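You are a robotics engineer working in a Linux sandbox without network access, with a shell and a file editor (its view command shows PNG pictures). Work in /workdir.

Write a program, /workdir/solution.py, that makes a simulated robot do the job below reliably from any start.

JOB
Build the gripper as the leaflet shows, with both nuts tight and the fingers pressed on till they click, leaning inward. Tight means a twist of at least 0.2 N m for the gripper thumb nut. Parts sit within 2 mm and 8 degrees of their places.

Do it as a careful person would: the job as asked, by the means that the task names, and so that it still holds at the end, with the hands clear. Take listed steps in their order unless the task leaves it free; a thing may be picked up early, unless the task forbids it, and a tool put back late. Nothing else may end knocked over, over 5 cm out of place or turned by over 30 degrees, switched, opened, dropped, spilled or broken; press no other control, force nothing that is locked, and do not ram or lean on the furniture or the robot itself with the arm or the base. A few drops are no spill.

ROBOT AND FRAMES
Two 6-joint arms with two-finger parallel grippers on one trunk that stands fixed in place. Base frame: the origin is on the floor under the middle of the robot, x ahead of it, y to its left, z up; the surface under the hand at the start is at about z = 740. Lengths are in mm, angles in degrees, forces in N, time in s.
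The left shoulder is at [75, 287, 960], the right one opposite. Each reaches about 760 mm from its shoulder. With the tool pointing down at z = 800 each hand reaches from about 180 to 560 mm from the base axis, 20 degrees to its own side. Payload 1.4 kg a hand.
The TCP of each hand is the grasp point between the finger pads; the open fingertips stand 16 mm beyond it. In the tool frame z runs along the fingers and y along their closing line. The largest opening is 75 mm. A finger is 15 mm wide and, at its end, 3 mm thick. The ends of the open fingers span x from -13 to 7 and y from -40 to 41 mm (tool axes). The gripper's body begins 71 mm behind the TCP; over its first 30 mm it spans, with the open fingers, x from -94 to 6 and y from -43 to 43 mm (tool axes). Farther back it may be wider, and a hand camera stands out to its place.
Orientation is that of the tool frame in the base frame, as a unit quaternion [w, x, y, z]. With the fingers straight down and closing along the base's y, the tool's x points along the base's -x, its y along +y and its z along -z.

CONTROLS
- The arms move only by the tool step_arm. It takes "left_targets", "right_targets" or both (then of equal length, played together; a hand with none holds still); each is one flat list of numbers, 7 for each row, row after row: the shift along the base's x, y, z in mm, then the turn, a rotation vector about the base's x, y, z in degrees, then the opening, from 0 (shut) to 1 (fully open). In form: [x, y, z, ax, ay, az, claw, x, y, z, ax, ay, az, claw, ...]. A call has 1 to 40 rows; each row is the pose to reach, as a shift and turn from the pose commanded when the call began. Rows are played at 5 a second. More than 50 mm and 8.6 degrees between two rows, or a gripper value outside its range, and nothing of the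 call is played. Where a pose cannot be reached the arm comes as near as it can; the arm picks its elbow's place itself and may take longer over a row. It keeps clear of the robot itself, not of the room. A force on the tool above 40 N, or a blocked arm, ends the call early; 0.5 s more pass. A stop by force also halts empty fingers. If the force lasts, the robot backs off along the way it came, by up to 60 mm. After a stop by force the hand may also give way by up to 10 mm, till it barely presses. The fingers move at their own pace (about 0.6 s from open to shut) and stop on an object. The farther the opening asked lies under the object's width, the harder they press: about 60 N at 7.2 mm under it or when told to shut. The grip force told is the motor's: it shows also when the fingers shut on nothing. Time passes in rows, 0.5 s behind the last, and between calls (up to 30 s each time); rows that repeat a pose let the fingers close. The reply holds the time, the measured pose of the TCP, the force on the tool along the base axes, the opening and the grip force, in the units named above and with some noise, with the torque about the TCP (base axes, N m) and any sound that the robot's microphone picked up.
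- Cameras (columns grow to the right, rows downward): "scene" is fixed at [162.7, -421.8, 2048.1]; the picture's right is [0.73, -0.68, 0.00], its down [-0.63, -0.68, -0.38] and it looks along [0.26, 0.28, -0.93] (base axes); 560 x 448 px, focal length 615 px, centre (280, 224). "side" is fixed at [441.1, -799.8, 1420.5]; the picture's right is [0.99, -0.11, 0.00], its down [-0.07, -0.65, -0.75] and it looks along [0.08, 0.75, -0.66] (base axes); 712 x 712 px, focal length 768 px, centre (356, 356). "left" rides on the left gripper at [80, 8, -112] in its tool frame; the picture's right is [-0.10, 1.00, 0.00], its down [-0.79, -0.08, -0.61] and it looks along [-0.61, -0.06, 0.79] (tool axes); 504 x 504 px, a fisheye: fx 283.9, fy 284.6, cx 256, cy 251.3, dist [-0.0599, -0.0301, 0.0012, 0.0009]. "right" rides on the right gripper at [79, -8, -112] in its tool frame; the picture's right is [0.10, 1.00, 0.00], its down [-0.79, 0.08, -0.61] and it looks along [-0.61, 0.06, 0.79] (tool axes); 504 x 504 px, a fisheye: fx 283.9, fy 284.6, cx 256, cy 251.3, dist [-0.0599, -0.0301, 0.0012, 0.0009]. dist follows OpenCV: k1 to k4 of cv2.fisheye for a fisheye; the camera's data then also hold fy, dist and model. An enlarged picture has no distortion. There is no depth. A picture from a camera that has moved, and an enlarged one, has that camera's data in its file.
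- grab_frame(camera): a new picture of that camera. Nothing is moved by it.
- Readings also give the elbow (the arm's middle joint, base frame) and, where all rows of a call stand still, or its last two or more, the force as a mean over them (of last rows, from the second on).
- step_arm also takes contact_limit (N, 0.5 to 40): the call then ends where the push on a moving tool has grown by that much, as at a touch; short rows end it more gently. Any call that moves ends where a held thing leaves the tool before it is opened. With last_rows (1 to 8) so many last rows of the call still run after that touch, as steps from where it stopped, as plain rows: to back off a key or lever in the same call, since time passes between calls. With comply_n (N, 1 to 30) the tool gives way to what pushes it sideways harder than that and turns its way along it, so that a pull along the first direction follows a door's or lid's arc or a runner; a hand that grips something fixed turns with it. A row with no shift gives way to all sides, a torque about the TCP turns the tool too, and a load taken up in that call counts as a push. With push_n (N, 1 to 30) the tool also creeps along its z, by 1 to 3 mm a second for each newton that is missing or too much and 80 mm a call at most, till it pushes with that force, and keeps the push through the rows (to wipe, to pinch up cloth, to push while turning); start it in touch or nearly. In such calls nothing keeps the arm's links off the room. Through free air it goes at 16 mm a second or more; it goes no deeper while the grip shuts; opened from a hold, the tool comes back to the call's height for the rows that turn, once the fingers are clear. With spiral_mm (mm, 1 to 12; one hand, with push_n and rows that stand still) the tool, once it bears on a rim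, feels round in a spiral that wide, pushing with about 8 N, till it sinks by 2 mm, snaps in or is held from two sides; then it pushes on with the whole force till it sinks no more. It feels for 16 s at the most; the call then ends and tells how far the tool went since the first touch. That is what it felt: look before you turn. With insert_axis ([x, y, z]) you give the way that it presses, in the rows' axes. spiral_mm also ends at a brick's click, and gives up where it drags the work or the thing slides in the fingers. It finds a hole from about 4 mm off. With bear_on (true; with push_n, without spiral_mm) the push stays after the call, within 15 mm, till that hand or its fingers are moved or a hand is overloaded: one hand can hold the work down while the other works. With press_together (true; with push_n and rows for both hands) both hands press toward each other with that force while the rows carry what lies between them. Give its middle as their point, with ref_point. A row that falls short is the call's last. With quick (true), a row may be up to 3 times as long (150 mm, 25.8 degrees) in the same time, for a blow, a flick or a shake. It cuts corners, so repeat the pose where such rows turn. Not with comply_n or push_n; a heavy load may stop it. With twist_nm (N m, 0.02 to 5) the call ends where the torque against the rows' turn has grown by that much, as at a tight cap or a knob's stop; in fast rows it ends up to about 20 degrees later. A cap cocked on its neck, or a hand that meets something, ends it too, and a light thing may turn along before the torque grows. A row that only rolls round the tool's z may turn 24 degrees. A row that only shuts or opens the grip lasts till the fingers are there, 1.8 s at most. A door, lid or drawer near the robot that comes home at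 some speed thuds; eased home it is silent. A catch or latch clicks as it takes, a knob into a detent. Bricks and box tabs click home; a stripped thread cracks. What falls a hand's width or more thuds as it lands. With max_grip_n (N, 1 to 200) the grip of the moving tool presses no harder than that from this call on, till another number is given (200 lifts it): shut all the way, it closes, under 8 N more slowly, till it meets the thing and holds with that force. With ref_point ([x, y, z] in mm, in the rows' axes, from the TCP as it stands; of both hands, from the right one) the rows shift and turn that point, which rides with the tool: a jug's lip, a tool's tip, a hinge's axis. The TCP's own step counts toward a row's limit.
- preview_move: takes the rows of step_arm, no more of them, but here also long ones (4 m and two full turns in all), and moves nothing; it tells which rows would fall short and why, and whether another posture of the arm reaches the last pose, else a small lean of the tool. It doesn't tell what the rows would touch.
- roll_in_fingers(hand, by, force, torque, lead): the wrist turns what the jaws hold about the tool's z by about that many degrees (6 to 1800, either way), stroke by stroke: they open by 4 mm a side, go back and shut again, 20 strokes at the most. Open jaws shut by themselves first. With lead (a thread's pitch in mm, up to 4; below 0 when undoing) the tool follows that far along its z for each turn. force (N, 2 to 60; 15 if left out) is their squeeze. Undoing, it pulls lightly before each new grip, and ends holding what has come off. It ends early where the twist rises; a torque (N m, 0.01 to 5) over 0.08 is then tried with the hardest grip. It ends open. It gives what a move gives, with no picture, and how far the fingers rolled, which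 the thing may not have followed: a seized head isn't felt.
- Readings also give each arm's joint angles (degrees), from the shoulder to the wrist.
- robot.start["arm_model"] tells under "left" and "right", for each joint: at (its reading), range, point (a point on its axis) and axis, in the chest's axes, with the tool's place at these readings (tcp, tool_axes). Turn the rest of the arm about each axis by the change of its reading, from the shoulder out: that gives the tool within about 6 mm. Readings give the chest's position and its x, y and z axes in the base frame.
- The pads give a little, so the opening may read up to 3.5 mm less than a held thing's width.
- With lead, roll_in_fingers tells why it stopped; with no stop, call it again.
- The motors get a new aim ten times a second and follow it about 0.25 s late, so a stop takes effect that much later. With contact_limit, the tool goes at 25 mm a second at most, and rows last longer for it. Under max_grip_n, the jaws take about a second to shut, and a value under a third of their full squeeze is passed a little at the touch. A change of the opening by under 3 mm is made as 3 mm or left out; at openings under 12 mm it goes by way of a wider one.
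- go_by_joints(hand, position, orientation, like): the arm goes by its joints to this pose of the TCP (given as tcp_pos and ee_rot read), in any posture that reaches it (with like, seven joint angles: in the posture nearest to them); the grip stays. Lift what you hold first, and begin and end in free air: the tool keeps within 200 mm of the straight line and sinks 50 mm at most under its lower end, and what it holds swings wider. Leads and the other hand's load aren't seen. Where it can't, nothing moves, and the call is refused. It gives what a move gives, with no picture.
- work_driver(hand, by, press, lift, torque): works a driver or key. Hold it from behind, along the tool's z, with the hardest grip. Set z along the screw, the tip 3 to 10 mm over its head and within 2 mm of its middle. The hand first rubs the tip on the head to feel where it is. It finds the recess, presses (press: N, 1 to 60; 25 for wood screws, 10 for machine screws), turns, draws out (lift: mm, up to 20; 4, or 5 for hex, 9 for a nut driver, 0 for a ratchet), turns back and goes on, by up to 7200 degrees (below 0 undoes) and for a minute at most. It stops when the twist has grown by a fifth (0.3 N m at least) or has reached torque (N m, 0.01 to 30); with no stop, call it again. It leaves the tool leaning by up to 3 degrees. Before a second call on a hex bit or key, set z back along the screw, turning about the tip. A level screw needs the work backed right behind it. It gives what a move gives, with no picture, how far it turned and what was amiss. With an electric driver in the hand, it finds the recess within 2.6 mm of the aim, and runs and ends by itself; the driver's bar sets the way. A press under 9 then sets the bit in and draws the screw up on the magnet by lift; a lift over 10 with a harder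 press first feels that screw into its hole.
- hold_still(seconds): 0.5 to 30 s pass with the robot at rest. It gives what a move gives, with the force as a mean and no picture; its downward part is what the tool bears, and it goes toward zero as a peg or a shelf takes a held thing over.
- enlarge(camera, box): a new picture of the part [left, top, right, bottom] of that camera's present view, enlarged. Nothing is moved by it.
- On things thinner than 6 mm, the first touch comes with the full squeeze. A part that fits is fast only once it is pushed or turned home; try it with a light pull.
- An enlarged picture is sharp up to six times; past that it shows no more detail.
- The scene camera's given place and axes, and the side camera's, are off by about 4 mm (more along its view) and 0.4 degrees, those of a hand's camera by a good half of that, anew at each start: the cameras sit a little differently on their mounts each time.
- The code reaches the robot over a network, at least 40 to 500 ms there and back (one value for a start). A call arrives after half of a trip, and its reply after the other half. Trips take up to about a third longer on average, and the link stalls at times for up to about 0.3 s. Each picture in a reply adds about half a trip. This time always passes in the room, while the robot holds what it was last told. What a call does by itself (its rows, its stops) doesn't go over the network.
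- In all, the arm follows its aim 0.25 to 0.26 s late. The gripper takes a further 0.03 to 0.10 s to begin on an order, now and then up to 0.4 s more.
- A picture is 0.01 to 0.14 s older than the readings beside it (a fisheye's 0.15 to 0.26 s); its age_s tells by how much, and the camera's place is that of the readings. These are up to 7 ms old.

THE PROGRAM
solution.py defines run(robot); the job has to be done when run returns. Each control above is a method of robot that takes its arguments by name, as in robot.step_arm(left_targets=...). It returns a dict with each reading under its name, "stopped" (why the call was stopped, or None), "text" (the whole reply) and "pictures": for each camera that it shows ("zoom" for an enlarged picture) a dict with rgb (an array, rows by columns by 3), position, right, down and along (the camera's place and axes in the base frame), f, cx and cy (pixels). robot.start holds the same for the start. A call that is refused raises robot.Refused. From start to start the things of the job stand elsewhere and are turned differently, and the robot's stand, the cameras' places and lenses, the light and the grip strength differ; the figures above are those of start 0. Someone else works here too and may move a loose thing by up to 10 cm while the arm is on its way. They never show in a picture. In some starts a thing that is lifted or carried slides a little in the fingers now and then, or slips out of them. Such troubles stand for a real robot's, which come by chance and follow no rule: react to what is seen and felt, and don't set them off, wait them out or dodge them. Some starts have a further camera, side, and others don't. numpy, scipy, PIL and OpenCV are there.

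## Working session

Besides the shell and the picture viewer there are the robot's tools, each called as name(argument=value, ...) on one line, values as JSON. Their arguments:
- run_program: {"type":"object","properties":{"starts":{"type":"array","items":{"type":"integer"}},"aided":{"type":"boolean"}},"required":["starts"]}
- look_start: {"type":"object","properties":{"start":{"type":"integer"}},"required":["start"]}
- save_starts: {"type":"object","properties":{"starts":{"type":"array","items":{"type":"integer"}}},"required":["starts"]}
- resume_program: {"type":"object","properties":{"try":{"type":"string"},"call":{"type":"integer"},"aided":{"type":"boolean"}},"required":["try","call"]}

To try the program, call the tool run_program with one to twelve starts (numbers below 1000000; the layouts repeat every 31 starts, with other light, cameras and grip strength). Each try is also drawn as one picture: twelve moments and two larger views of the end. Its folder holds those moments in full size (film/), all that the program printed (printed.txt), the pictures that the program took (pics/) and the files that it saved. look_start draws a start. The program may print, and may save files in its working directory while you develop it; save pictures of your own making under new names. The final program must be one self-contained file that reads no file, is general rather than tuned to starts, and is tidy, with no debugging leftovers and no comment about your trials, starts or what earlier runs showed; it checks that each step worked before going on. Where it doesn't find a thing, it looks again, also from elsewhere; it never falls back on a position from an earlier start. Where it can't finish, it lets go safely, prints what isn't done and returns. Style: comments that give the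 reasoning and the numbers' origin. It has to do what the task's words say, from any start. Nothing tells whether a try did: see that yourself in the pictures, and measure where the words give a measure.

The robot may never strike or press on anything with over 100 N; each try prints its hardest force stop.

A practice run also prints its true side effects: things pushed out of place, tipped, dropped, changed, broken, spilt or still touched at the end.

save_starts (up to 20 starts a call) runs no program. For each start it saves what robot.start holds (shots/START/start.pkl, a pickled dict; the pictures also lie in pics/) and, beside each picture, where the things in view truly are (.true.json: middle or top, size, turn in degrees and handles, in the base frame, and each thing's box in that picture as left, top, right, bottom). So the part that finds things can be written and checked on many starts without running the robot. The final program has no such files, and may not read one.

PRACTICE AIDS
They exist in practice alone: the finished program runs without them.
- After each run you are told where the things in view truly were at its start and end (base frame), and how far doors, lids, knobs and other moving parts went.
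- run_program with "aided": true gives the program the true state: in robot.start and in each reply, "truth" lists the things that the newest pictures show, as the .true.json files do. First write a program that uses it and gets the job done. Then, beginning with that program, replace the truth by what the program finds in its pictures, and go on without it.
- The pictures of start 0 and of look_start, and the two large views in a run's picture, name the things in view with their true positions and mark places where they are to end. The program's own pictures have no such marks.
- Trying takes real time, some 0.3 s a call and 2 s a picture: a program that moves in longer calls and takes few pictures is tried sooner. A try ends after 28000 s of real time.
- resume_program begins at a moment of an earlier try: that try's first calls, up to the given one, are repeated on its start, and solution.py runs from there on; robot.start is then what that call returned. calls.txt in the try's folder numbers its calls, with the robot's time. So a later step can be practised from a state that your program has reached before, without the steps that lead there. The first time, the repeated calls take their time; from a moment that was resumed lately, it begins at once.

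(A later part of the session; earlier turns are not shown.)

```bash
cd /workdir; ls; wc src/*.py; df -h . | tail -1; cat src/g_arm.py
```

```text
__pycache__
an1.py
an10.py
an11.py
an12.py
an13.py
an14.py
an15.py
an16.py
an17.py
an18.py
an19.py
an2.py
an20.py
an3.py
an4.py
an5.py
an6.py
an7.py
an8.py
an9.py
cal11.pkl
cal38.pkl
cols.pkl
dev.py
devarm.py
dimfit.py
dims1.py
dims2.py
dims3.py
dims4.py
dims5.py
dims6.py
ed.py
fl.py
jl.py
jp.py
kin0.py
lg.sh
log.txt
lv.sh
lz.sh
mont.py
o1.txt
o2.txt
ov.sh
picmap.py
pics
plot.py
rect_leaf.py
runs
shots
sol_dev_full.py
solution.py
src
src_bak1
src_bak2
start0
t1.py
t10.py
t11.py
t12.py
t13.py
t2.py
t3.py
t4.py
t5.py
t6.py
t7.py
t8.py
t9.py
tl.sh
truth.py
v2.py
vz.py
vz2.py
   104    342   2701 src/a_geom.py
   190   1192   9604 src/b_shape.py
   231   1646  13130 src/c_view.py
    93    683   4571 src/d_parts.py
    79    499   4250 src/e_kin.py
    86    468   3879 src/f_belief.py
   363   2390  18912 src/g_arm.py
    99    796   5785 src/h_grasp.py
   156   1025   8112 src/i_scene.py
   195   1386  10057 src/j_plan.py
   271   1448  11916 src/k_skill.py
   289   1986  16743 src/l_find.py
   453   2449  20029 src/m_job.py
  2609  16310 129689 total
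/dev/vda        252G  4.6G   77G   6% /
from f_belief import *
# ---------------------------------------------------------------------------------------------
# An arm: where its tool truly is, and how to get it to a true pose in spite of soft joints
# ---------------------------------------------------------------------------------------------
class Trouble(Exception):
    """A step went wrong and has to be begun anew."""


class Slipped(Trouble):
    pass


class Stopped(Trouble):
    pass


def take_picture(robot, camera, box=None):
    if box is None:
        return Picture(robot.grab_frame(camera=camera)["pictures"][camera])
    return Picture(robot.enlarge(camera=camera, box=[float(round(v)) for v in box])["pictures"]["zoom"])


class Onlooker:
    """A camera that is fixed in the room."""

    def __init__(self, robot, name, belief):
        self.robot, self.name, self.lens = robot, name, Picture(robot.start["pictures"][name])
        self.camera = Frame(belief, None, self.lens.told, doubts(4, 4, 8, 0.4, 0.4, 0.4))

    def shoot(self, box=None):
        return take_picture(self.robot, self.name, box)

    def zoom(self, points):
        size = self.lens.size
        pixels = self.lens.project(apply(inv(self.camera.pose), points))
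        half = size / 2 * np.clip((np.ptp(pixels, axis=0) / size).max(), 1 / 6, 1)
        middle = np.clip((pixels.min(0) + pixels.max(0)) / 2, half, size - half)
        return self.shoot(np.r_[middle - half, middle + half])

    def tiles(self, points):
        """Pictures that together show these points with some 1.5 pixels to the mm."""
        ahead = apply(inv(self.camera.pose), points)
        pixels = self.lens.project(ahead)
        pixels = pixels[self.lens.shows(pixels, 0)]
        size = self.lens.size / np.clip(1.5 * np.median(ahead[:, 2]) / self.lens.focal[0], 1, 6)
        first = np.minimum(pixels.min(0), self.lens.size - size)
        last = np.maximum(pixels.max(0) - size, first)
        counts = np.ceil((last - first) / (0.94 * size)).astype(int) + 1
        corners = np.array(list(product(*map(np.linspace, first, last, counts))))
        return [self.shoot(np.r_[corner, corner + size]) for corner in corners
                if np.all((pixels >= corner) & (pixels <= corner + size), 1).any()]


WANDER = 0.04         # degrees: what the model of the flaws leaves unexplained in a joint
PLAY = 0.15           # degrees: the usual backlash to either side
# Friction holds a joint till its aim leads by a good deal more than these degrees, to either side;
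# then it jumps by some 0.4 degrees, which for the elbow is 3 mm at the tool.
STICKING = np.array([0.1, 0.65, 0.2, 0.22, 0.1, 0.18])
STRAIGHTEST = 22.0    # the least that the elbow is to read; it is straight at 14 degrees
ROW_MM, ROW_DEGREES = 30.0, 7.0      # well within what a row may take
# The robot keeps its hands off its stand. As preview_move tells, that acts like a block that ends
# at this x and z, and like these balls round the hand: x, y, z in the tool frame, and radius.
STAND_X, STAND_Z = 174.0, 857.0
PARK_RADIUS = 230.0
JAW_POINT = np.array([PAD_X, 0, JAW_END])
HAND_BALLS = np.array([[-44, 0, -80, 58], [0, 0, 0, 28], [85, 0, -120, 10], [-44, 0, -165, 23]])


class Arm:
    def __init__(self, robot, hand, belief):
        self.robot, self.hand, self.belief = robot, hand, belief
        self.chain = Chain(robot.start, hand)
        self.side = 1 if hand == "left" else -1
        # The flaws, sized from camera views in many postures: each link is off by a millimetre or
        # two, each joint's zero by some degrees, and each joint sags under load and has backlash.
        links = [block_diag(doubts(1.3, 1.3, 1.3), doubts(0.3, 0.3, 0.3) + 3 ** 2 * np.outer(a, a))
                 for a in self.chain.axes]
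        self.span = belief.add(block_diag(*links, doubts(1, 1, 1, 0.3, 0.3, 0.3),
                                          doubts(0.01, 0.1, 0.1, 0.4, 0.4, 0.4), doubts(*[PLAY] * 6)))
        self.wander = belief.add(doubts(*[WANDER] * 6))
        self.lens = Picture(robot.start["pictures"][hand])
        self.mount = inv(self.chain.tool) @ self.lens.told
        self.camera = Frame(belief, self, self.mount, doubts(2.5, 2.5, 3, 0.3, 0.3, 0.3))
        self.q, self.aim = self.chain.at.copy(), self.chain.at.copy()
        self.slack = np.zeros(6)      # where each joint lies in its backlash, from -1 to 1
        self.width = self.opening = min(robot.start[hand + "_width"], MOST_OPENING)
        self.wound = np.zeros(6)      # where each joint's aim lies within STICKING
        self.held_width, self.load, self.point = None, 0.0, JAW_POINT
        self.is_adrift = False        # after a stop the robot's aim is known only roughly
        self.shyness = 20.0           # mm kept from the stand: the readings are off by that much
        self.reply, self.heard = robot.start, []
        self.set_park(0.0)

    def set_park(self, aside):
        """It waits over the mat, with the hand so many mm to the outside of its shoulder."""
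        turn = rot(Z * self.side * np.degrees(np.arcsin(aside / PARK_RADIUS)))
        self.parked = pose(self.chain.shoulder * [1, 1, 0] + turn @ [PARK_RADIUS, 0, 990], turn @ rot(Y * 180))

    # ----- where the tool truly is

    def torques(self, q):
        """Gravity's torque on each joint in N m, from a rough guess of the links' masses in kg."""
        links = self.chain.links(q)
        at = [link[:3, 3] / 1000 for link in links]
        masses = [(1, (at[1] + at[2]) / 2, 1.5), (2, (at[2] + at[3]) / 2, 1.0), (3, at[4], 0.5),
                  (4, at[5], 0.4), (5, apply(links[6], [-44, 0, -90]) / 1000, 0.8), (5, at[6], self.load)]
        moments = np.array([sum(kg * (where - at[j]) for last, where, kg in masses if last >= j)
                            for j in range(6)])
        axes = np.array([link[:3, :3] @ axis for link, axis in zip(links, self.chain.axes)])
        return np.sum(np.cross(moments, -9.81 * Z) * axes, 1)

    def links(self, q):
        flaws = self.belief.mean[self.span].reshape(9, 6)
        extra = flaws[7] * self.torques(q) + flaws[8] * self.slack + self.belief.mean[self.wander]
        return self.chain.links(q + extra, flaws[:7])

    @property
    def pose(self):
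        return self.links(self.q)[-1]

    def rates(self, at):
        links, back = self.links(self.q), inv(at)
        joints = self.chain.jacobian(links, at)
        out = np.zeros((6, len(self.belief.mean)))
        out[:, self.span] = np.hstack([carried(back @ link) for link in links]
                                      + [joints * self.torques(self.q), joints * self.slack])
        out[:, self.wander] = joints
        return out

    @property
    def offsets(self):
        """By how many degrees the joints truly stand beyond their readings."""
        return self.chain.inverse(self.pose)[0] - self.q

    def joints_for(self, tool):
        """The readings at which the tool is truly at that pose, or as near as the arm gets."""
        q = self.chain.inverse(tool)[0] - self.offsets
        low, high = (self.chain.limits + [1.5, -1.5]).T
        low[2] = STRAIGHTEST
        q, is_free = np.clip(q, low, high), np.ones(6, bool)
        for _ in range(6):
            links = self.links(q)
            rates = self.chain.jacobian(links, links[-1]) * is_free
            miss = gap(np.eye(4), inv(links[-1]) @ tool)
            wanted = q + np.linalg.solve(rates.T @ rates + 0.001 * np.eye(6), rates.T @ miss)
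            q = np.clip(wanted, low, high)
            is_free &= q == wanted
        return q

    def strain(self, tools, offsets=None):
        """A cost for tool poses near the stand or the end of a joint or of the reach; inf beyond."""
        q, bend = self.chain.inverse(tools)
        offsets = self.offsets if offsets is None else offsets
        q, bend = q - offsets, np.minimum(bend, bend - offsets[2])
        room = np.minimum(q - self.chain.limits[:, 0], self.chain.limits[:, 1] - q).min(-1)
        balls = tools[..., ::2, :3] @ HAND_BALLS[:, :3].T + tools[..., ::2, 3:] - [[STAND_X], [STAND_Z]]
        spare = (np.linalg.norm(np.maximum(balls, 0), axis=-2) - HAND_BALLS[:, 3]).min(-1) - self.shyness
        cost = (np.maximum(34 - bend, 0) + np.maximum(14 - room, 0) + np.maximum(20 - spare, 0)) / 3
        # Folded up tighter than 135 degrees, the hand nears the arm's own base.
        # A hand with its wrist takes up some 105 mm to all sides of its TCP.
        apart = np.linalg.norm(tools[..., :2, 3] - self.other.parked[:2, 3], axis=-1)
        return np.where((bend > 16) & (bend < 135) & (room > 5) & (spare > 0) & (apart > 230), cost, np.inf)

    def take_joints(self, q):
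        change = q - self.q
        self.q = q
        self.slack = np.clip(self.slack - change / PLAY, -1, 1)
        kept = np.exp(-np.abs(change) / 6 - norm(change) / 30)
        self.belief.fade(self.wander, kept, doubts(*WANDER * np.sqrt(1 - kept ** 2)))

    def read(self, reply):
        """The joint angles come rounded to 0.1 degree; the TCP's reading makes them finer."""
        self.reply, self.width = reply, reply[self.hand + "_width"]
        self.heard += [line for line in reply["text"].splitlines() if line.startswith("heard")]
        w, x, y, z = reply[self.hand + "_ee_rot"]
        told = pose(reply[self.hand + "_tcp_pos"], Rotation.from_quat([x, y, z, w]).as_matrix())
        q = np.array(reply[self.hand + "_joint angles"], float)[JOINTS]
        links = self.chain.links(q)
        weights = 1 / np.array([0.08, 0.08, 0.08, 0.05, 0.05, 0.05])
        rates = self.chain.jacobian(links, links[-1]) * weights[:, None]
        miss = gap(np.eye(4), inv(links[-1]) @ told) * weights
        self.take_joints(q + np.linalg.solve(rates.T @ rates + np.eye(6) / 0.04 ** 2, rates.T @ miss))

    @property
    def force(self):
        return np.array(self.reply[self.hand + "_wrist_force"])

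    @property
    def twist(self):
        """The torque on the tool about the upright."""
        return self.reply[self.hand + "_wrist_torque"][2]

    def shoot(self, box=None):
        picture = take_picture(self.robot, self.hand, box)
        q, bend = self.chain.inverse(picture.told @ inv(self.mount))
        if bend > 20:
            self.take_joints(q)
        return picture

    def zoom(self, points):
        """A picture that is filled by these points of the room. From row 345 down the camera sees
        only its own hand, and near its rim the lens gives no enlargement."""
        size = self.lens.size
        pixels = np.clip(self.lens.project(apply(inv(self.camera.pose), points)), 60, (size[0] - 60, 345))
        half = np.clip(np.ptp(pixels, axis=0).max() / 2 + 14, 42, 190)
        middle = np.clip((pixels.min(0) + pixels.max(0)) / 2, half + 40, size - half - 40)
        return self.shoot(np.r_[middle - half, middle + half])

    # ----- moving

    def play(self, aims, opening=None, pace=1.0, rest=0, **options):
        """Leads the joints' aim through these, in rows as long as pace allows, and rests some rows."""
        if opening is not None:
            self.opening = float(np.clip(opening, 0, MOST_OPENING))
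        path = [self.aim]
        for aim in aims:
            start = path[-1]
            tools = [self.chain.forward(start + (aim - start) * s) for s in (0, 0.25, 0.5, 0.75, 1)]
            longest = max(max(norm(g[:3]) / ROW_MM, norm(g[3:]) / ROW_DEGREES)
                          for g in map(gap, tools, tools[1:]))
            count = max(1, int(np.ceil(4 * longest / pace)))
            path += [start + (aim - start) * (k + 1) / count for k in range(count)]
        path = path[1:] + path[-1:] * rest
        if pace > 1:
            options["quick"] = True
        for first in range(0, len(path), 40):
            rows, origin = path[first:first + 40], self.chain.forward(self.aim)
            for change in np.diff([self.aim, *rows], axis=0):
                self.wound = np.clip(self.wound + change, -STICKING, STICKING)
            targets = [float(v) for q in rows
                       for v in (*gap(origin, self.chain.forward(q)), self.opening / MOST_OPENING)]
            self.read(self.robot.step_arm(**{self.hand + "_targets": targets}, **options))
            is_short = "out of reach" in self.reply["text"]
            self.aim = rows[-1]
            if self.reply["stopped"] or is_short:
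                self.aim, self.wound, self.is_adrift = self.q.copy(), np.zeros(6), True
            # The pads give by up to 3.5 mm.
            if self.held_width and self.width < max(self.held_width - 5, self.held_width / 4):
                raise Slipped("it slipped out of the fingers")
            if self.reply["stopped"]:
                raise Stopped(f"the {self.hand} arm was stopped: {self.reply['stopped']}")
            if is_short:
                self.shyness += 10
                raise Trouble(f"the {self.hand} arm doesn't reach there")

    def renew_aim(self):
        """go_by_joints takes a pose of the room, so after it the robot's aim is known again."""
        aim = self.aim if self.load else self.q
        tool = self.chain.forward(aim)
        x, y, z, w = Rotation.from_matrix(tool[:3, :3]).as_quat().tolist()
        try:
            self.read(self.robot.go_by_joints(hand=self.hand, position=tool[:3, 3].tolist(),
                                              orientation=[w, x, y, z], like=np.insert(aim, 2, 0).tolist()))
        except self.robot.Refused:
            return
        self.aim, self.is_adrift = aim, bool(self.reply["stopped"])

    def follow(self, tools, **options):
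        """Moves the aim as the tool would have to move, which keeps the lead that the joints'
        friction takes up."""
        self.play([self.aim + self.joints_for(tool) - self.q for tool in tools], **options)

    def glide(self, tool, **options):
        """To a true pose along a straight line."""
        start = self.pose
        way = gap(start, tool)
        count = int(np.ceil(max(norm(way[:3]) / 12, norm(way[3:]) / 5, 1)))
        self.follow([moved(start, way * (k + 1) / count) for k in range(count)], **options)

    @property
    def pitch_axis(self):
        return self.links(self.q)[1][:3, :3] @ self.chain.axes[1]

    def miss(self, tool, way=Z):
        """What is left to a pose, at the jaws' ends or the held thing's foot: how far down against
        that way, and the rest. Turns under 0.3 degrees are let be: the wrist sticks that much."""
        miss = gap(self.pose @ pose(self.point), tool @ pose(self.point))
        left = -miss[2] / way[2]
        return left, np.r_[miss[:3] + left * way, miss[3:] - np.clip(miss[3:], -0.3, 0.3)]

    def nudge(self, tool, down, way=Z, give=0.0, gain=0.6):
        """One short step of the aim: so far down, and aside toward that pose. Tells how far the
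        tool went down. The elbow has the roughest jumps, so it gets to its last angle early and
        then rests, for which the tool's pitch may give by so many degrees."""
        left, aside = self.miss(tool, way)
        links, axis = self.links(self.q), np.r_[way, 0, 0, 0]
        to_joints = np.linalg.inv(self.chain.jacobian(links, pose(apply(links[-1], self.point))))
        step = to_joints @ (aside * np.repeat([gain, 0.4], 3) - down * axis)
        if give:
            pitching = to_joints[:, 3:] @ self.pitch_axis
            whole = to_joints[2] @ (aside - left * axis)
            spared = abs(pitching[2]) * give * (0.4 if left > 8 else 1)
            elbow = (whole - np.clip(whole, -spared, spared)) * np.clip(down / max(left - 8, 1), 0.4, 0.9)
            elbow = np.clip(elbow, np.clip(STRAIGHTEST + 2 - self.q[2], -2.5, 0), 2.5)
            step += pitching * np.clip((elbow - step[2]) / pitching[2], -3, 3)
        # A joint that is to turn back first has to be led across its sticking.
        self.play([self.aim + step + (np.abs(step) > 0.03) * (np.sign(step) * STICKING - self.wound)])
        return left - self.miss(tool, way)[0]

    def approach(self, tool, height, within, way=Z, give=1.0):
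        """Down through free air to that height over a pose, steering by the readings. It keeps
        higher while it is off."""
        idle, pressed = 0, 0.0
        for _ in range(30):
            left, aside = self.miss(tool, way)
            left, turn = left - height, np.cross(aside[3:], self.pitch_axis)
            off = max(norm(aside[:3]), 0.7 * norm(turn))
            if left < 1.0 and (off < within or idle >= 4 and off < within + 1.5):
                return
            if pressed > 24 or idle > 12:
                break
            idle += left < 1.0
            down = np.clip(min(0.6 * left + 0.6, left - 0.5 * (off - within)), 0, 8)
            pressed = max(0.0, pressed + down - 2.5 * max(self.nudge(tool, down, way, give), 0))
        self.ease(pressed)
        raise Trouble(f"something is in the {self.hand} hand's way")

    def lower(self, tool, patience, step=1.5, play=0.0, way=Z, give=1.0):
        """Goes down to a pose in short steps, or till the tool bears on something. It doesn't steer
        against misses smaller than play.

        Force readings drown in the joints' friction, so a touch is told by the aim running ahead
        by patience mm (about 0.6 N each). Returns by how much it did, or 0 if the pose was reached."""
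        pressed = 0.0
        while pressed < patience:
            left, aside = self.miss(tool, way)
            if left < 0.5:
                return 0.0
            gain = 0.6 * max(0.0, 1 - play / max(norm(aside[:3]), 1e-9))
            down = min(step, max(1.5, 0.5 * left))
            pressed = max(0.0, pressed + down - 2.5 * max(self.nudge(tool, down, way, give, gain), -0.1))
        return pressed

    def slide(self, tool):
        """Pushes the tool, which bears lightly on something, sideways till it sinks or has passed
        over that pose. If it is held sideways, the push is taken back."""
        lead, (top, first) = self.aim - self.q, self.miss(tool)
        for _ in range(7):
            left, aside = self.miss(tool)
            if left < top - 1 or aside[:2] @ unit(first[:2]) < 0.25:
                return
            self.nudge(shifted(tool, Z * left), 0.3, give=1.5, gain=1.4 / norm(aside[:3]))
        self.relax(lead)

    def ease(self, pressed, keep=0.0):
        """Takes back the push that lower has left."""
        if pressed > keep:
            self.follow([shifted(self.pose, Z * (pressed - keep))])

    def relax(self, lead):
        """Gives the joints' aim this lead over their readings."""
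        self.play([self.q + lead])

    def open(self, opening):
        self.held_width, self.load, self.point = None, 0.0, JAW_POINT
        self.play([self.aim], opening, rest=1, max_grip_n=200)

    def shut(self, force):
        self.play([self.aim], 0, rest=2, max_grip_n=force)

    def settle(self):
        """Unwinds the joints, so that a jolt doesn't make one jump."""
        self.play([self.aim - 1.5 * self.wound])
```

```bash
cd /workdir; cat src/k_skill.py; cat dev.py; cat ed.py
```

```text
from j_plan import *
# ---------------------------------------------------------------------------------------------
# Skills: look, pick up, put down, fit in
# ---------------------------------------------------------------------------------------------
LEAST_QUALITY = 0.42      # a part that is there gets 0.46 or more, bare ground under 0.3
HARDEST_GRIP = 200
SLIDING = ("slider", "finger", "tip")


def in_axes(place, matrix):
    """A 6 x 6 matrix that is given in the axes of that pose, in the room's axes."""
    axes = carried(pose(turn=place[:3, :3]))
    return axes @ matrix @ axes.T


def corners_of(thing, grow=0.0):
    shape = thing.shape
    return apply(thing.pose, shape.middle + (shape.half + grow) * list(product((-1, 1), repeat=3)))


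def doubt_between(scene, arm, thing):
    """One sigma in mm of where the thing is, as the hand's camera sees it."""
    rates = scene.relation(arm.camera, thing)[1][:3]
    return float(np.sqrt(np.linalg.eigvalsh(rates @ scene.belief.cov @ rates.T)[-1]))


def park(scene, arm):
    """Out to its own side, clear of the other arm's work and of the scene camera's view."""
    if norm(gap(arm.pose, arm.parked)[:3]) > 40:
        travel(scene, arm, arm.parked)


def spot(scene, arm, thing, stray=None, least=0.3):
    """Measures a thing that lies loose."""
    margin = min(3 * doubt_between(scene, arm, thing), 40) + (6 if stray is None else 16)
    picture = arm.zoom(corners_of(thing, margin))
    if not scene.measure(arm.camera, [picture], thing, scene.children(thing), stray, least):
        thing.distrust()
        raise NotSeen(f"the {thing.name} isn't where it was")


def check_grip(scene, arm, thing, picture=None):
    """Measures how the thing lies in the jaws. It can only have slid along the pads."""
    slide = thing.in_own_axes(in_axes(arm.pose, doubts(3, 0.05, 3, 0.3, 6, 0.3)), arm.pose[:3, 3])
    picture = picture or arm.zoom(corners_of(thing, 8))
    if not scene.measure(arm.camera, [picture], thing, stray=slide):
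        raise NotSeen(f"the {thing.name} isn't seen in the jaws")


def grip(scene, transfer):
    arm, thing = transfer.arm, transfer.thing
    park(scene, arm.other)

    def tool():
        return thing.pose @ transfer.alike @ transfer.grasp

    opening = best_opening(tool(), transfer.width, scene.obstacles(thing))[0]
    out = way_out(tool())
    beside = corners_of(thing)[:, 2].max() - lowest(tool(), opening)[0]
    travel(scene, arm, within_reach(arm, shifted(tool(), out * (beside + 22))), opening)
    spot(scene, arm, thing, thing.sliding(6, 8), LEAST_QUALITY)
    margin = (opening - transfer.width) / 2
    arm.approach(shifted(tool(), out * (beside + 5)), margin / 4, out)
    spot(scene, arm, thing)
    if beside > 12:
        arm.approach(shifted(tool(), out * 6), margin / 4, out)
        spot(scene, arm, thing)
    arm.approach(shifted(tool(), out * 3), 0.7, out)
    if arm.lower(tool(), 9, way=out):
        thing.distrust()
        raise Trouble(f"the jaws didn't get down beside the {thing.name}")
    arm.shut(thing.kind.force)
    if not -4.5 < arm.width - transfer.width < 2:
        thing.distrust()
        raise Trouble(f"the jaws shut to {arm.width:.1f} mm on the {thing.name}")
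    # The pads square the thing up and centre it; of a lean they may take out any share.
    held = thing.pose @ transfer.alike
    tool_now = arm.pose
    pinch, axis = apply(held, transfer.pinch), held[:3, :3] @ transfer.axis
    axis = axis * np.sign(axis @ tool_now[:3, 1])
    squaring = np.degrees(np.cross(axis, tool_now[:3, 1])) @ tool_now[:3, :3]
    lean = abs(squaring[0])
    held = turned(held, tool_now[:3, :3] @ (squaring * [0.5, 0, 1]), pinch)
    held = shifted(held, tool_now[:3, 1] * ((tool_now[:3, 3] - pinch) @ tool_now[:3, 1]))
    to_thing = carried(pose(pinch - held[:3, 3], tool_now[:3, :3]))
    thing.hand_over(arm, held, to_thing @ np.diag([1, 0, 1, 0.3, 1, 0]) @ np.linalg.inv(to_thing),
                    to_thing @ doubts(0.25, 0.15, 0.25, 0.4 + lean / 2, 1.0, 0.4) @ to_thing.T)
    arm.held_width, arm.load = arm.width, thing.kind.mass


def lift(scene, arm, thing):
    """Straight up till it is free, also of the body's studs."""
    for _ in range(4):
        rise(arm, 30)
        check_grip(scene, arm, thing)
        if thing is scene.body or clearance([(thing.shape, thing.pose)], [(scene.body.shape, scene.body.pose)]) > 4:
            break


def rise(arm, by):
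    start = arm.pose
    out = way_out(start)
    # A rising tool is drawn some 3 mm toward the shoulder, so the first steps are steered.
    for height in (4, 9, 16, 26):
        if height < by:
            arm.glide(shifted(start, out * height))
    arm.glide(within_reach(arm, shifted(start, out * by)))


def let_go(arm, opening, height):
    arm.open(opening)
    rise(arm, height)


def release(scene, arm, thing, parent, place, kept, doubt):
    """Lets go of the thing, which comes to rest at that place, and rises clear of it."""
    opening = best_opening(arm.pose, arm.held_width + 1, scene.obstacles(thing))[0]
    beside = corners_of(thing)[:, 2].max() - lowest(arm.pose, opening)[0]
    thing.hand_over(parent, place, kept, doubt)
    let_go(arm, opening, beside + 20)


def resting(thing, place, floor):
    """The pose in which a thing that is let go at this place comes to lie."""
    kind = thing.kind
    ups = np.vstack([(rest @ kind.alike)[:, 2, :3] for rest in kind.rests])
    up = place[:3, :3] @ ups[(ups @ place[2, :3]).argmax()]
    corners = apply(place, thing.shape.corners)
    foot = corners[corners[:, 2] < corners[:, 2].min() + 0.5].mean(0)
    place = turned(place, unit(np.cross(up, Z)) * angle_between(up, Z), foot)
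    return shifted(place, Z * (floor - apply(place, thing.shape.corners)[:, 2].min()))


def set_down(scene, arm, thing, place):
    """On the mat."""
    def tool():
        held = place @ inv(thing.local)
        under = min(apply(place, thing.shape.corners)[:, 2].min(), lowest(held, arm.width + 8)[0] - 1)
        return shifted(held, Z * (MAT_Z - under))

    travel(scene, arm, shifted(tool(), Z * 25), pace=0.8)
    check_grip(scene, arm, thing)
    arm.approach(shifted(tool(), Z * 6), 1.5)
    arm.ease(arm.lower(shifted(tool(), 1.5 * Z), 9, play=1) or arm.lower(shifted(tool(), -6 * Z), 3.5, play=1))
    lies = resting(thing, thing.pose, MAT_Z)
    release(scene, arm, thing, None, lies, np.diag([1, 1, 0, 0, 0, 1]), doubts(1, 1, 0.05, 0.05, 0.05, 2))
    spot(scene, arm, thing, thing.sliding(5, 10), LEAST_QUALITY)


def put_aside(scene, arm, thing):
    """On a free spot of the mat, by feel alone: it may not lie in the jaws as it is thought to."""
    lift_by = top_of_body(scene) + 15 - corners_of(thing)[:, 2].min()
    if thing is not scene.body and norm((thing.pose - scene.body.pose)[:2, 3]) < 170 and lift_by > 0:
        rise(arm, lift_by)
    here = arm.pose
    under = here[2, 3] - min(apply(thing.pose, thing.shape.corners)[:, 2].min(), lowest(here, arm.width + 8)[0])
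    tools = np.array([level(*spot, MAT_Z + under, yaw) @ pose(turn=here[:3, :3])
                      for spot in free_spots(scene, thing) for yaw in range(-180, 180, 20)])
    costs = arm.strain(tools) + [norm(gap(here, tool) * [1, 1, 0, 2, 2, 2]) / 100 for tool in tools]
    tool = tools[costs.argmin()]
    travel(scene, arm, shifted(tool, Z * 35), pace=0.8)
    arm.ease(arm.lower(shifted(tool, -5 * Z), 8, 3, 1.5))


def top_of_body(scene):
    return max(corners_of(t)[:, 2].max() for t in (scene.body, *scene.children(scene.body)))


def survey_body(scene, arm):
    """Measures all that is built so far, and then each part that can run along the guide."""
    body = scene.body
    parts = scene.children(body)
    picture = arm.zoom(np.vstack([corners_of(t, 10) for t in (body, *parts)]))
    if not scene.measure(arm.camera, [picture], body, parts, body.sliding(5, 5), loose=0.05):
        body.lose()
        raise NotSeen("the body isn't where it was")
    for part in parts:
        if part.name in SLIDING:
            scene.measure(arm.camera, [picture], part, stray=along_guide(scene, part, 2), loose=0.05)


def along_guide(scene, part, mm):
    way = np.r_[scene.body.pose[:3, 0] @ part.pose[:3, :3], 0, 0, 0]
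    return mm ** 2 * np.outer(way, way)


def sight(scene, arm, thing, seat, mouth):
    """Measures the held thing and its mate in one picture. mouth is where they meet."""
    body, mate = scene.body, seat.mate
    points = np.vstack([corners_of(thing, 4), mouth + 26 * np.array(list(product((-1, 1), repeat=3)))])
    picture = arm.zoom(points)
    check_grip(scene, arm, thing, picture)
    scene.measure(arm.camera, [picture], body, scene.children(body), loose=0.1 * (mate is not body))
    if mate is not body:
        mate.blur(along_guide(scene, mate, 0.3 * (mate.name in SLIDING)))
        scene.measure(arm.camera, [picture], mate)


def line_up(scene, arm, thing, seat):
    """Brings the held thing just over its mate."""
    def tool(height):
        return shifted(seat.pose @ inv(thing.local), Z * height)

    # From beside the seat the held thing hides little, and two lines of sight give the height.
    entry, aside = seat.entry, unit(tool(0)[:3, 1] * [1, 1, 0])
    aside = min((aside, -aside), key=lambda way: arm.strain(shifted(tool(entry + 30), 55 * way)))
    over = max(top_of_body(scene) - seat.pose[2, 3], entry) + 18
    travel(scene, arm, within_reach(arm, shifted(tool(over), 55 * aside)), pace=0.8)
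    survey_body(scene, arm)
    check_grip(scene, arm, thing)
    arm.glide(tool(over))
    for height, within in ((entry + 14, 1.5), (entry + 4, 0.6)):
        arm.approach(tool(height), within)
        sight(scene, arm, thing, seat, seat.pose[:3, 3] + Z * entry)
    arm.approach(tool(entry + 2), 0.35)


def height_after_touch(scene, arm, thing, seat):
    """Looks how far the held thing is over its seat. A touch may have shifted it and the body."""
    thing.blur(thing.in_own_axes(in_axes(arm.pose, doubts(0.4, 0.05, 0.8, 0.3, 1.5, 0.3)), arm.pose[:3, 3]))
    scene.body.blur(scene.body.sliding(0.3, 0.3))
    sight(scene, arm, thing, seat, thing.pose[:3, 3])
    note("touched", thing.name, gap(seat.pose, thing.pose))
    return seat.miss(thing)[2]


def slip_in(scene, arm, thing, seat):
    """Lowers the lined-up thing with a light push till it is deep enough. Where it catches, the
    hand feels round in wider and wider circles. The push stays."""
    for radius in (1.5, 2.5, 3.5, 5, 0):
        pressed = arm.lower(shifted(seat.pose @ inv(thing.local), Z * (seat.entry - 3.5)), 6)
        if not pressed:
            # From here on the mate guides it.
            inside = shifted(arm.pose, -Z * seat.miss(thing)[2])
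            pressed = (arm.lower(shifted(inside, 2 * Z), 10, 3.5, 0.5)
                       or arm.lower(shifted(inside, -4 * Z), 5, play=0.5))
        if height_after_touch(scene, arm, thing, seat) < seat.enough:
            return True
        if radius:
            arm.circle(radius, 2.0)
            arm.ease(pressed, keep=2)
    return False


def fit_in(scene, arm, thing, seat):
    """Tells the lead of the joints' aim at which the hand bears on nothing."""
    for _ in range(3):
        if not seat.guides(thing):
            line_up(scene, arm, thing, seat)
        free = arm.aim - arm.q
        if slip_in(scene, arm, thing, seat):
            return free
        arm.relax(free)
        rise(arm, seat.entry + 20 - seat.miss(thing)[2])
    raise Trouble(f"the {thing.name} doesn't go in")


def press_home(arm, most, has_clicked):
    """Pushes harder and harder, keeping the tool upright, till it clicks or most N are reached."""
    start = arm.pose
    arm.shut(HARDEST_GRIP)
    for _ in range(25):
        was_home = has_clicked()
        arm.nudge(4, arm.miss(start)[1])
        note("press", arm.force[2], gap(start, arm.pose), arm.width)
        if was_home or arm.force[2] > most:
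            break


def note(*words):
    pass
"""Development harness: logging, overlays, checkpoints."""
import sys, os, time, pickle, traceback
os.environ.setdefault('OMP_NUM_THREADS','1'); os.environ.setdefault('OPENBLAS_NUM_THREADS','1')
sys.path.insert(0,'/workdir/src'); sys.path.insert(0,'/workdir')
import importlib, glob
MODS=[importlib.import_module(os.path.basename(f)[:-3]) for f in sorted(glob.glob('/workdir/src/[a-z]_*.py'))]
globals().update({k:v for k,v in vars(MODS[-1]).items() if not k.startswith('__')})
import truth as TR
cv2.setNumThreads(1)
np.set_printoptions(precision=2,suppress=True,linewidth=200)
STATE={'calls':0,'t0':time.time(),'pic':0,'time':0,'truth':None,'log':None}
def fmt(w):
    if isinstance(w,(float,np.floating)): return '%.2f'%w
    if isinstance(w,np.ndarray): return '['+' '.join('%.2f'%v for v in w.ravel())+']'
    return str(w)
def note(*words):
    if STATE['log'] is None: STATE['log']=open('log.txt','a')
    STATE['log'].write('%d t%.0f r%.0f '%(STATE['calls'],STATE['time'],time.time()-STATE['t0'])+' '.join(map(fmt,words))+'\n'); STATE['log'].flush()
for m in MODS: m.note=note
class Proxy:
    def __init__(s,robot): s.__dict__['robot']=robot; s.__dict__['start']=robot.start; s.__dict__['Refused']=robot.Refused
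    def __getattr__(s,name):
        f=getattr(s.robot,name)
        def call(**k):
            r=f(**k); STATE['calls']+=1; STATE['time']=r.get('time_s',STATE['time'])
            if r.get('truth'): STATE['truth']=r['truth']
            if name in('step_arm','hold_still'):
                for line in r['text'].split('\n'):
                    if not line.startswith(("stops so far","left_","right_","chest",'time_s','stopped','left joints allow','right joints allow')) and line.strip(): note('  TEXT',line[:260])
            if r.get('stopped'): note('  STOP',r['stopped'])
            return r
        return call
def overlay(picture,where,parts,screens,name,label=''):
    im=cv2.cvtColor(picture.rgb,cv2.COLOR_RGB2BGR).copy(); e=Edges(picture,where,parts,screens)
    if len(e):
        px,_=e.project(where); sure=e.match(where,1.3)[2]
        for p,s in zip(px,sure): cv2.circle(im,tuple(int(round(v*4)) for v in p),4,(0,255,0) if s>0.3 else (255,0,255),-1,cv2.LINE_AA,2)
    cv2.putText(im,label,(4,im.shape[0]-8),0,0.6,(0,255,255),2)
    os.makedirs('ov',exist_ok=True); cv2.imwrite('ov/%s.jpg'%name,im)
_measure=Scene.measure
def measure(self,camera,pictures,thing,company=(),stray=None,*a,**k):
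    before=inv(camera.pose)@thing.pose@pose(thing.shape.middle); t=time.process_time()
    fit=_measure(self,camera,pictures,thing,company,stray,*a,**k)
    after=inv(camera.pose)@thing.pose@pose(thing.shape.middle); STATE['pic']+=1; seems=self.relation(camera,thing)[0]
    R=camera.pose[:3,:3]; g=gap(before,after); g=np.r_[R@g[:3],R@g[3:]]
    rates=self.relation(camera,thing)[1]; Rt=thing.pose[:3,:3]; sd=np.sqrt(np.diag(Rt@rates[:3]@self.belief.cov@rates[:3].T@Rt.T))
    note('  m%d'%STATE['pic'],thing.name,'+%d'%len(company),'held' if isinstance(thing.parent,Arm) else '', 'q %.2f n %d'%(fit.quality,fit.count) if fit else 'NONE','d',g,'sd',sd,'sw %.1f%%'%(100*self.belief.mean[thing.swell][0]),'cpu %.1f'%(time.process_time()-t))
    to=inv(camera.pose); parts=[(t.shape,inv(after)@to@t.pose) for t in (thing,*company)]
    screens=[(t.shape,to@t.pose) for t in self.things if t is not thing and t not in company]
    if isinstance(camera.parent,Arm): screens+=[(s,to@p) for s,p in hand_shapes(camera.parent.pose,camera.parent.width)[:-1]]
    overlay(pictures[0],seems,parts,[(sh,seems@inv(after)@p) for sh,p in screens],'%04d'%STATE['pic'],'%d %s %s'%(STATE['pic'],thing.name,'%.2f'%fit.quality if fit else 'NONE'))
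    return fit
Scene.measure=measure
_play=Arm.play
def play(self,*a,**k):
    p0=self.pose; aim0=self.chain.forward(self.aim)
    try: return _play(self,*a,**k)
    finally:
        with open('joints.txt','a') as f: f.write('%d %d %.2f '%(STATE['calls'],self.side,STATE['time'])+' '.join('%.3f'%v for v in (*self.q,*self.aim,*self.reply[self.hand+'_wrist_force'],*self.reply[self.hand+'_wrist_torque']))+'\n')
        if STATE.get('verbose',True):
            p=self.pose; note('    ',self.hand[0],'at',p[:3,3],'moved',gap(p0,p),'aim+',gap(aim0,self.chain.forward(self.aim))[:3],'lead',gap(self.chain.forward(self.q),self.chain.forward(self.aim))[:3],'w %.1f'%self.width,'F',np.array(self.reply[self.hand+'_wrist_force']),'T',np.array(self.reply[self.hand+'_wrist_torque']))
Arm.play=play
class Pick(pickle.Pickler):
    def persistent_id(s,o):
        if isinstance(o,Proxy): return 'robot'
        if isinstance(o,Kind): return 'kind:'+o.name
        if isinstance(o,Shape):
            for n,sh in SHAPES.items():
                if sh is o: return 'shape:'+n
def checkpoint(obj,label=''):
    os.makedirs('ck',exist_ok=True)
    with open('ck/%05d.pkl'%STATE['calls'],'wb') as f: Pick(f).dump((obj,{k:STATE[k] for k in('calls','pic','time')}))
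    note('CHECKPOINT',STATE['calls'],label)
def restore(robot,run,call):
    class Un(pickle.Unpickler):
        def persistent_load(s,p):
            return robot if p=='robot' else KINDS[p[5:]] if p.startswith('kind:') else SHAPES[p[6:]]
    obj,st=Un(open('/workdir/runs/%s/ck/%05d.pkl'%(run,call),'rb')).load(); STATE.update(st); return obj
def layout_of(robot):
    """Which of the saved layouts this start is (by the arms' start poses)."""
    best=[]
    for t in robot.start['truth']:
        if t['name']=='gripper body': c=np.array(t['centre'])
    for s in range(31):
        b=[t for t in TR.all_truth(s) if t['name']=='gripper body'][0]; best.append(norm(np.array(b['centre'])-c)+abs(wrap(b['yaw']-[t for t in robot.start['truth'] if t['name']=='gripper body'][0]['yaw'])))
    return int(np.argmin(best))
def true_gap(thing):
    """Nearest true thing of that name against the belief."""
    best=None
    for t in STATE['truth'] or []:
        if TR.NAMES.get(t['name'])==thing.name:
            d=norm(np.array(t['centre'])-apply(thing.pose,thing.shape.middle))
            if best is None or d<best[0]: best=(d,t)
    if best: note('  TRUTH',thing.name,best[1]['centre'],'yaw',best[1]['yaw'],'tilt',best[1]['tilt'],'z',best[1]['foot_top_z'],'belief',apply(thing.pose,thing.shape.middle),'yaw',yaw_of(thing.pose),'tilt',angle_between(thing.pose[:3,2],Z))
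def mark(scene,label): checkpoint(scene,label)
for m in MODS: m.mark=mark
def aided_scene(robot):
    sc=Scene(robot); s=layout_of(robot); note('layout',s)
    TR.fill(sc,TR.all_truth(s),0.6,1.0); return sc
def named(sc,name,parent=False): return [t for t in sc.things if t.name==name and (parent is False or t.parent is parent)]
def guarded(f):
    def run(robot):
        try: f(Proxy(robot))
        except Exception as e:
            note('EXC',traceback.format_exc()); print(repr(e)[:200])
        note('END'); print('calls',STATE['calls'],'real %.0f'%(time.time()-STATE['t0']),'cpu %.0f'%time.process_time())
    return run
def sub(p,*pairs):
    p='/workdir/src/'+p; s=open(p).read()
    for a,b in zip(pairs[::2],pairs[1::2]):
        assert a in s,(p,a)
        s=s.replace(a,b)
    open(p,'w').write(s)
```

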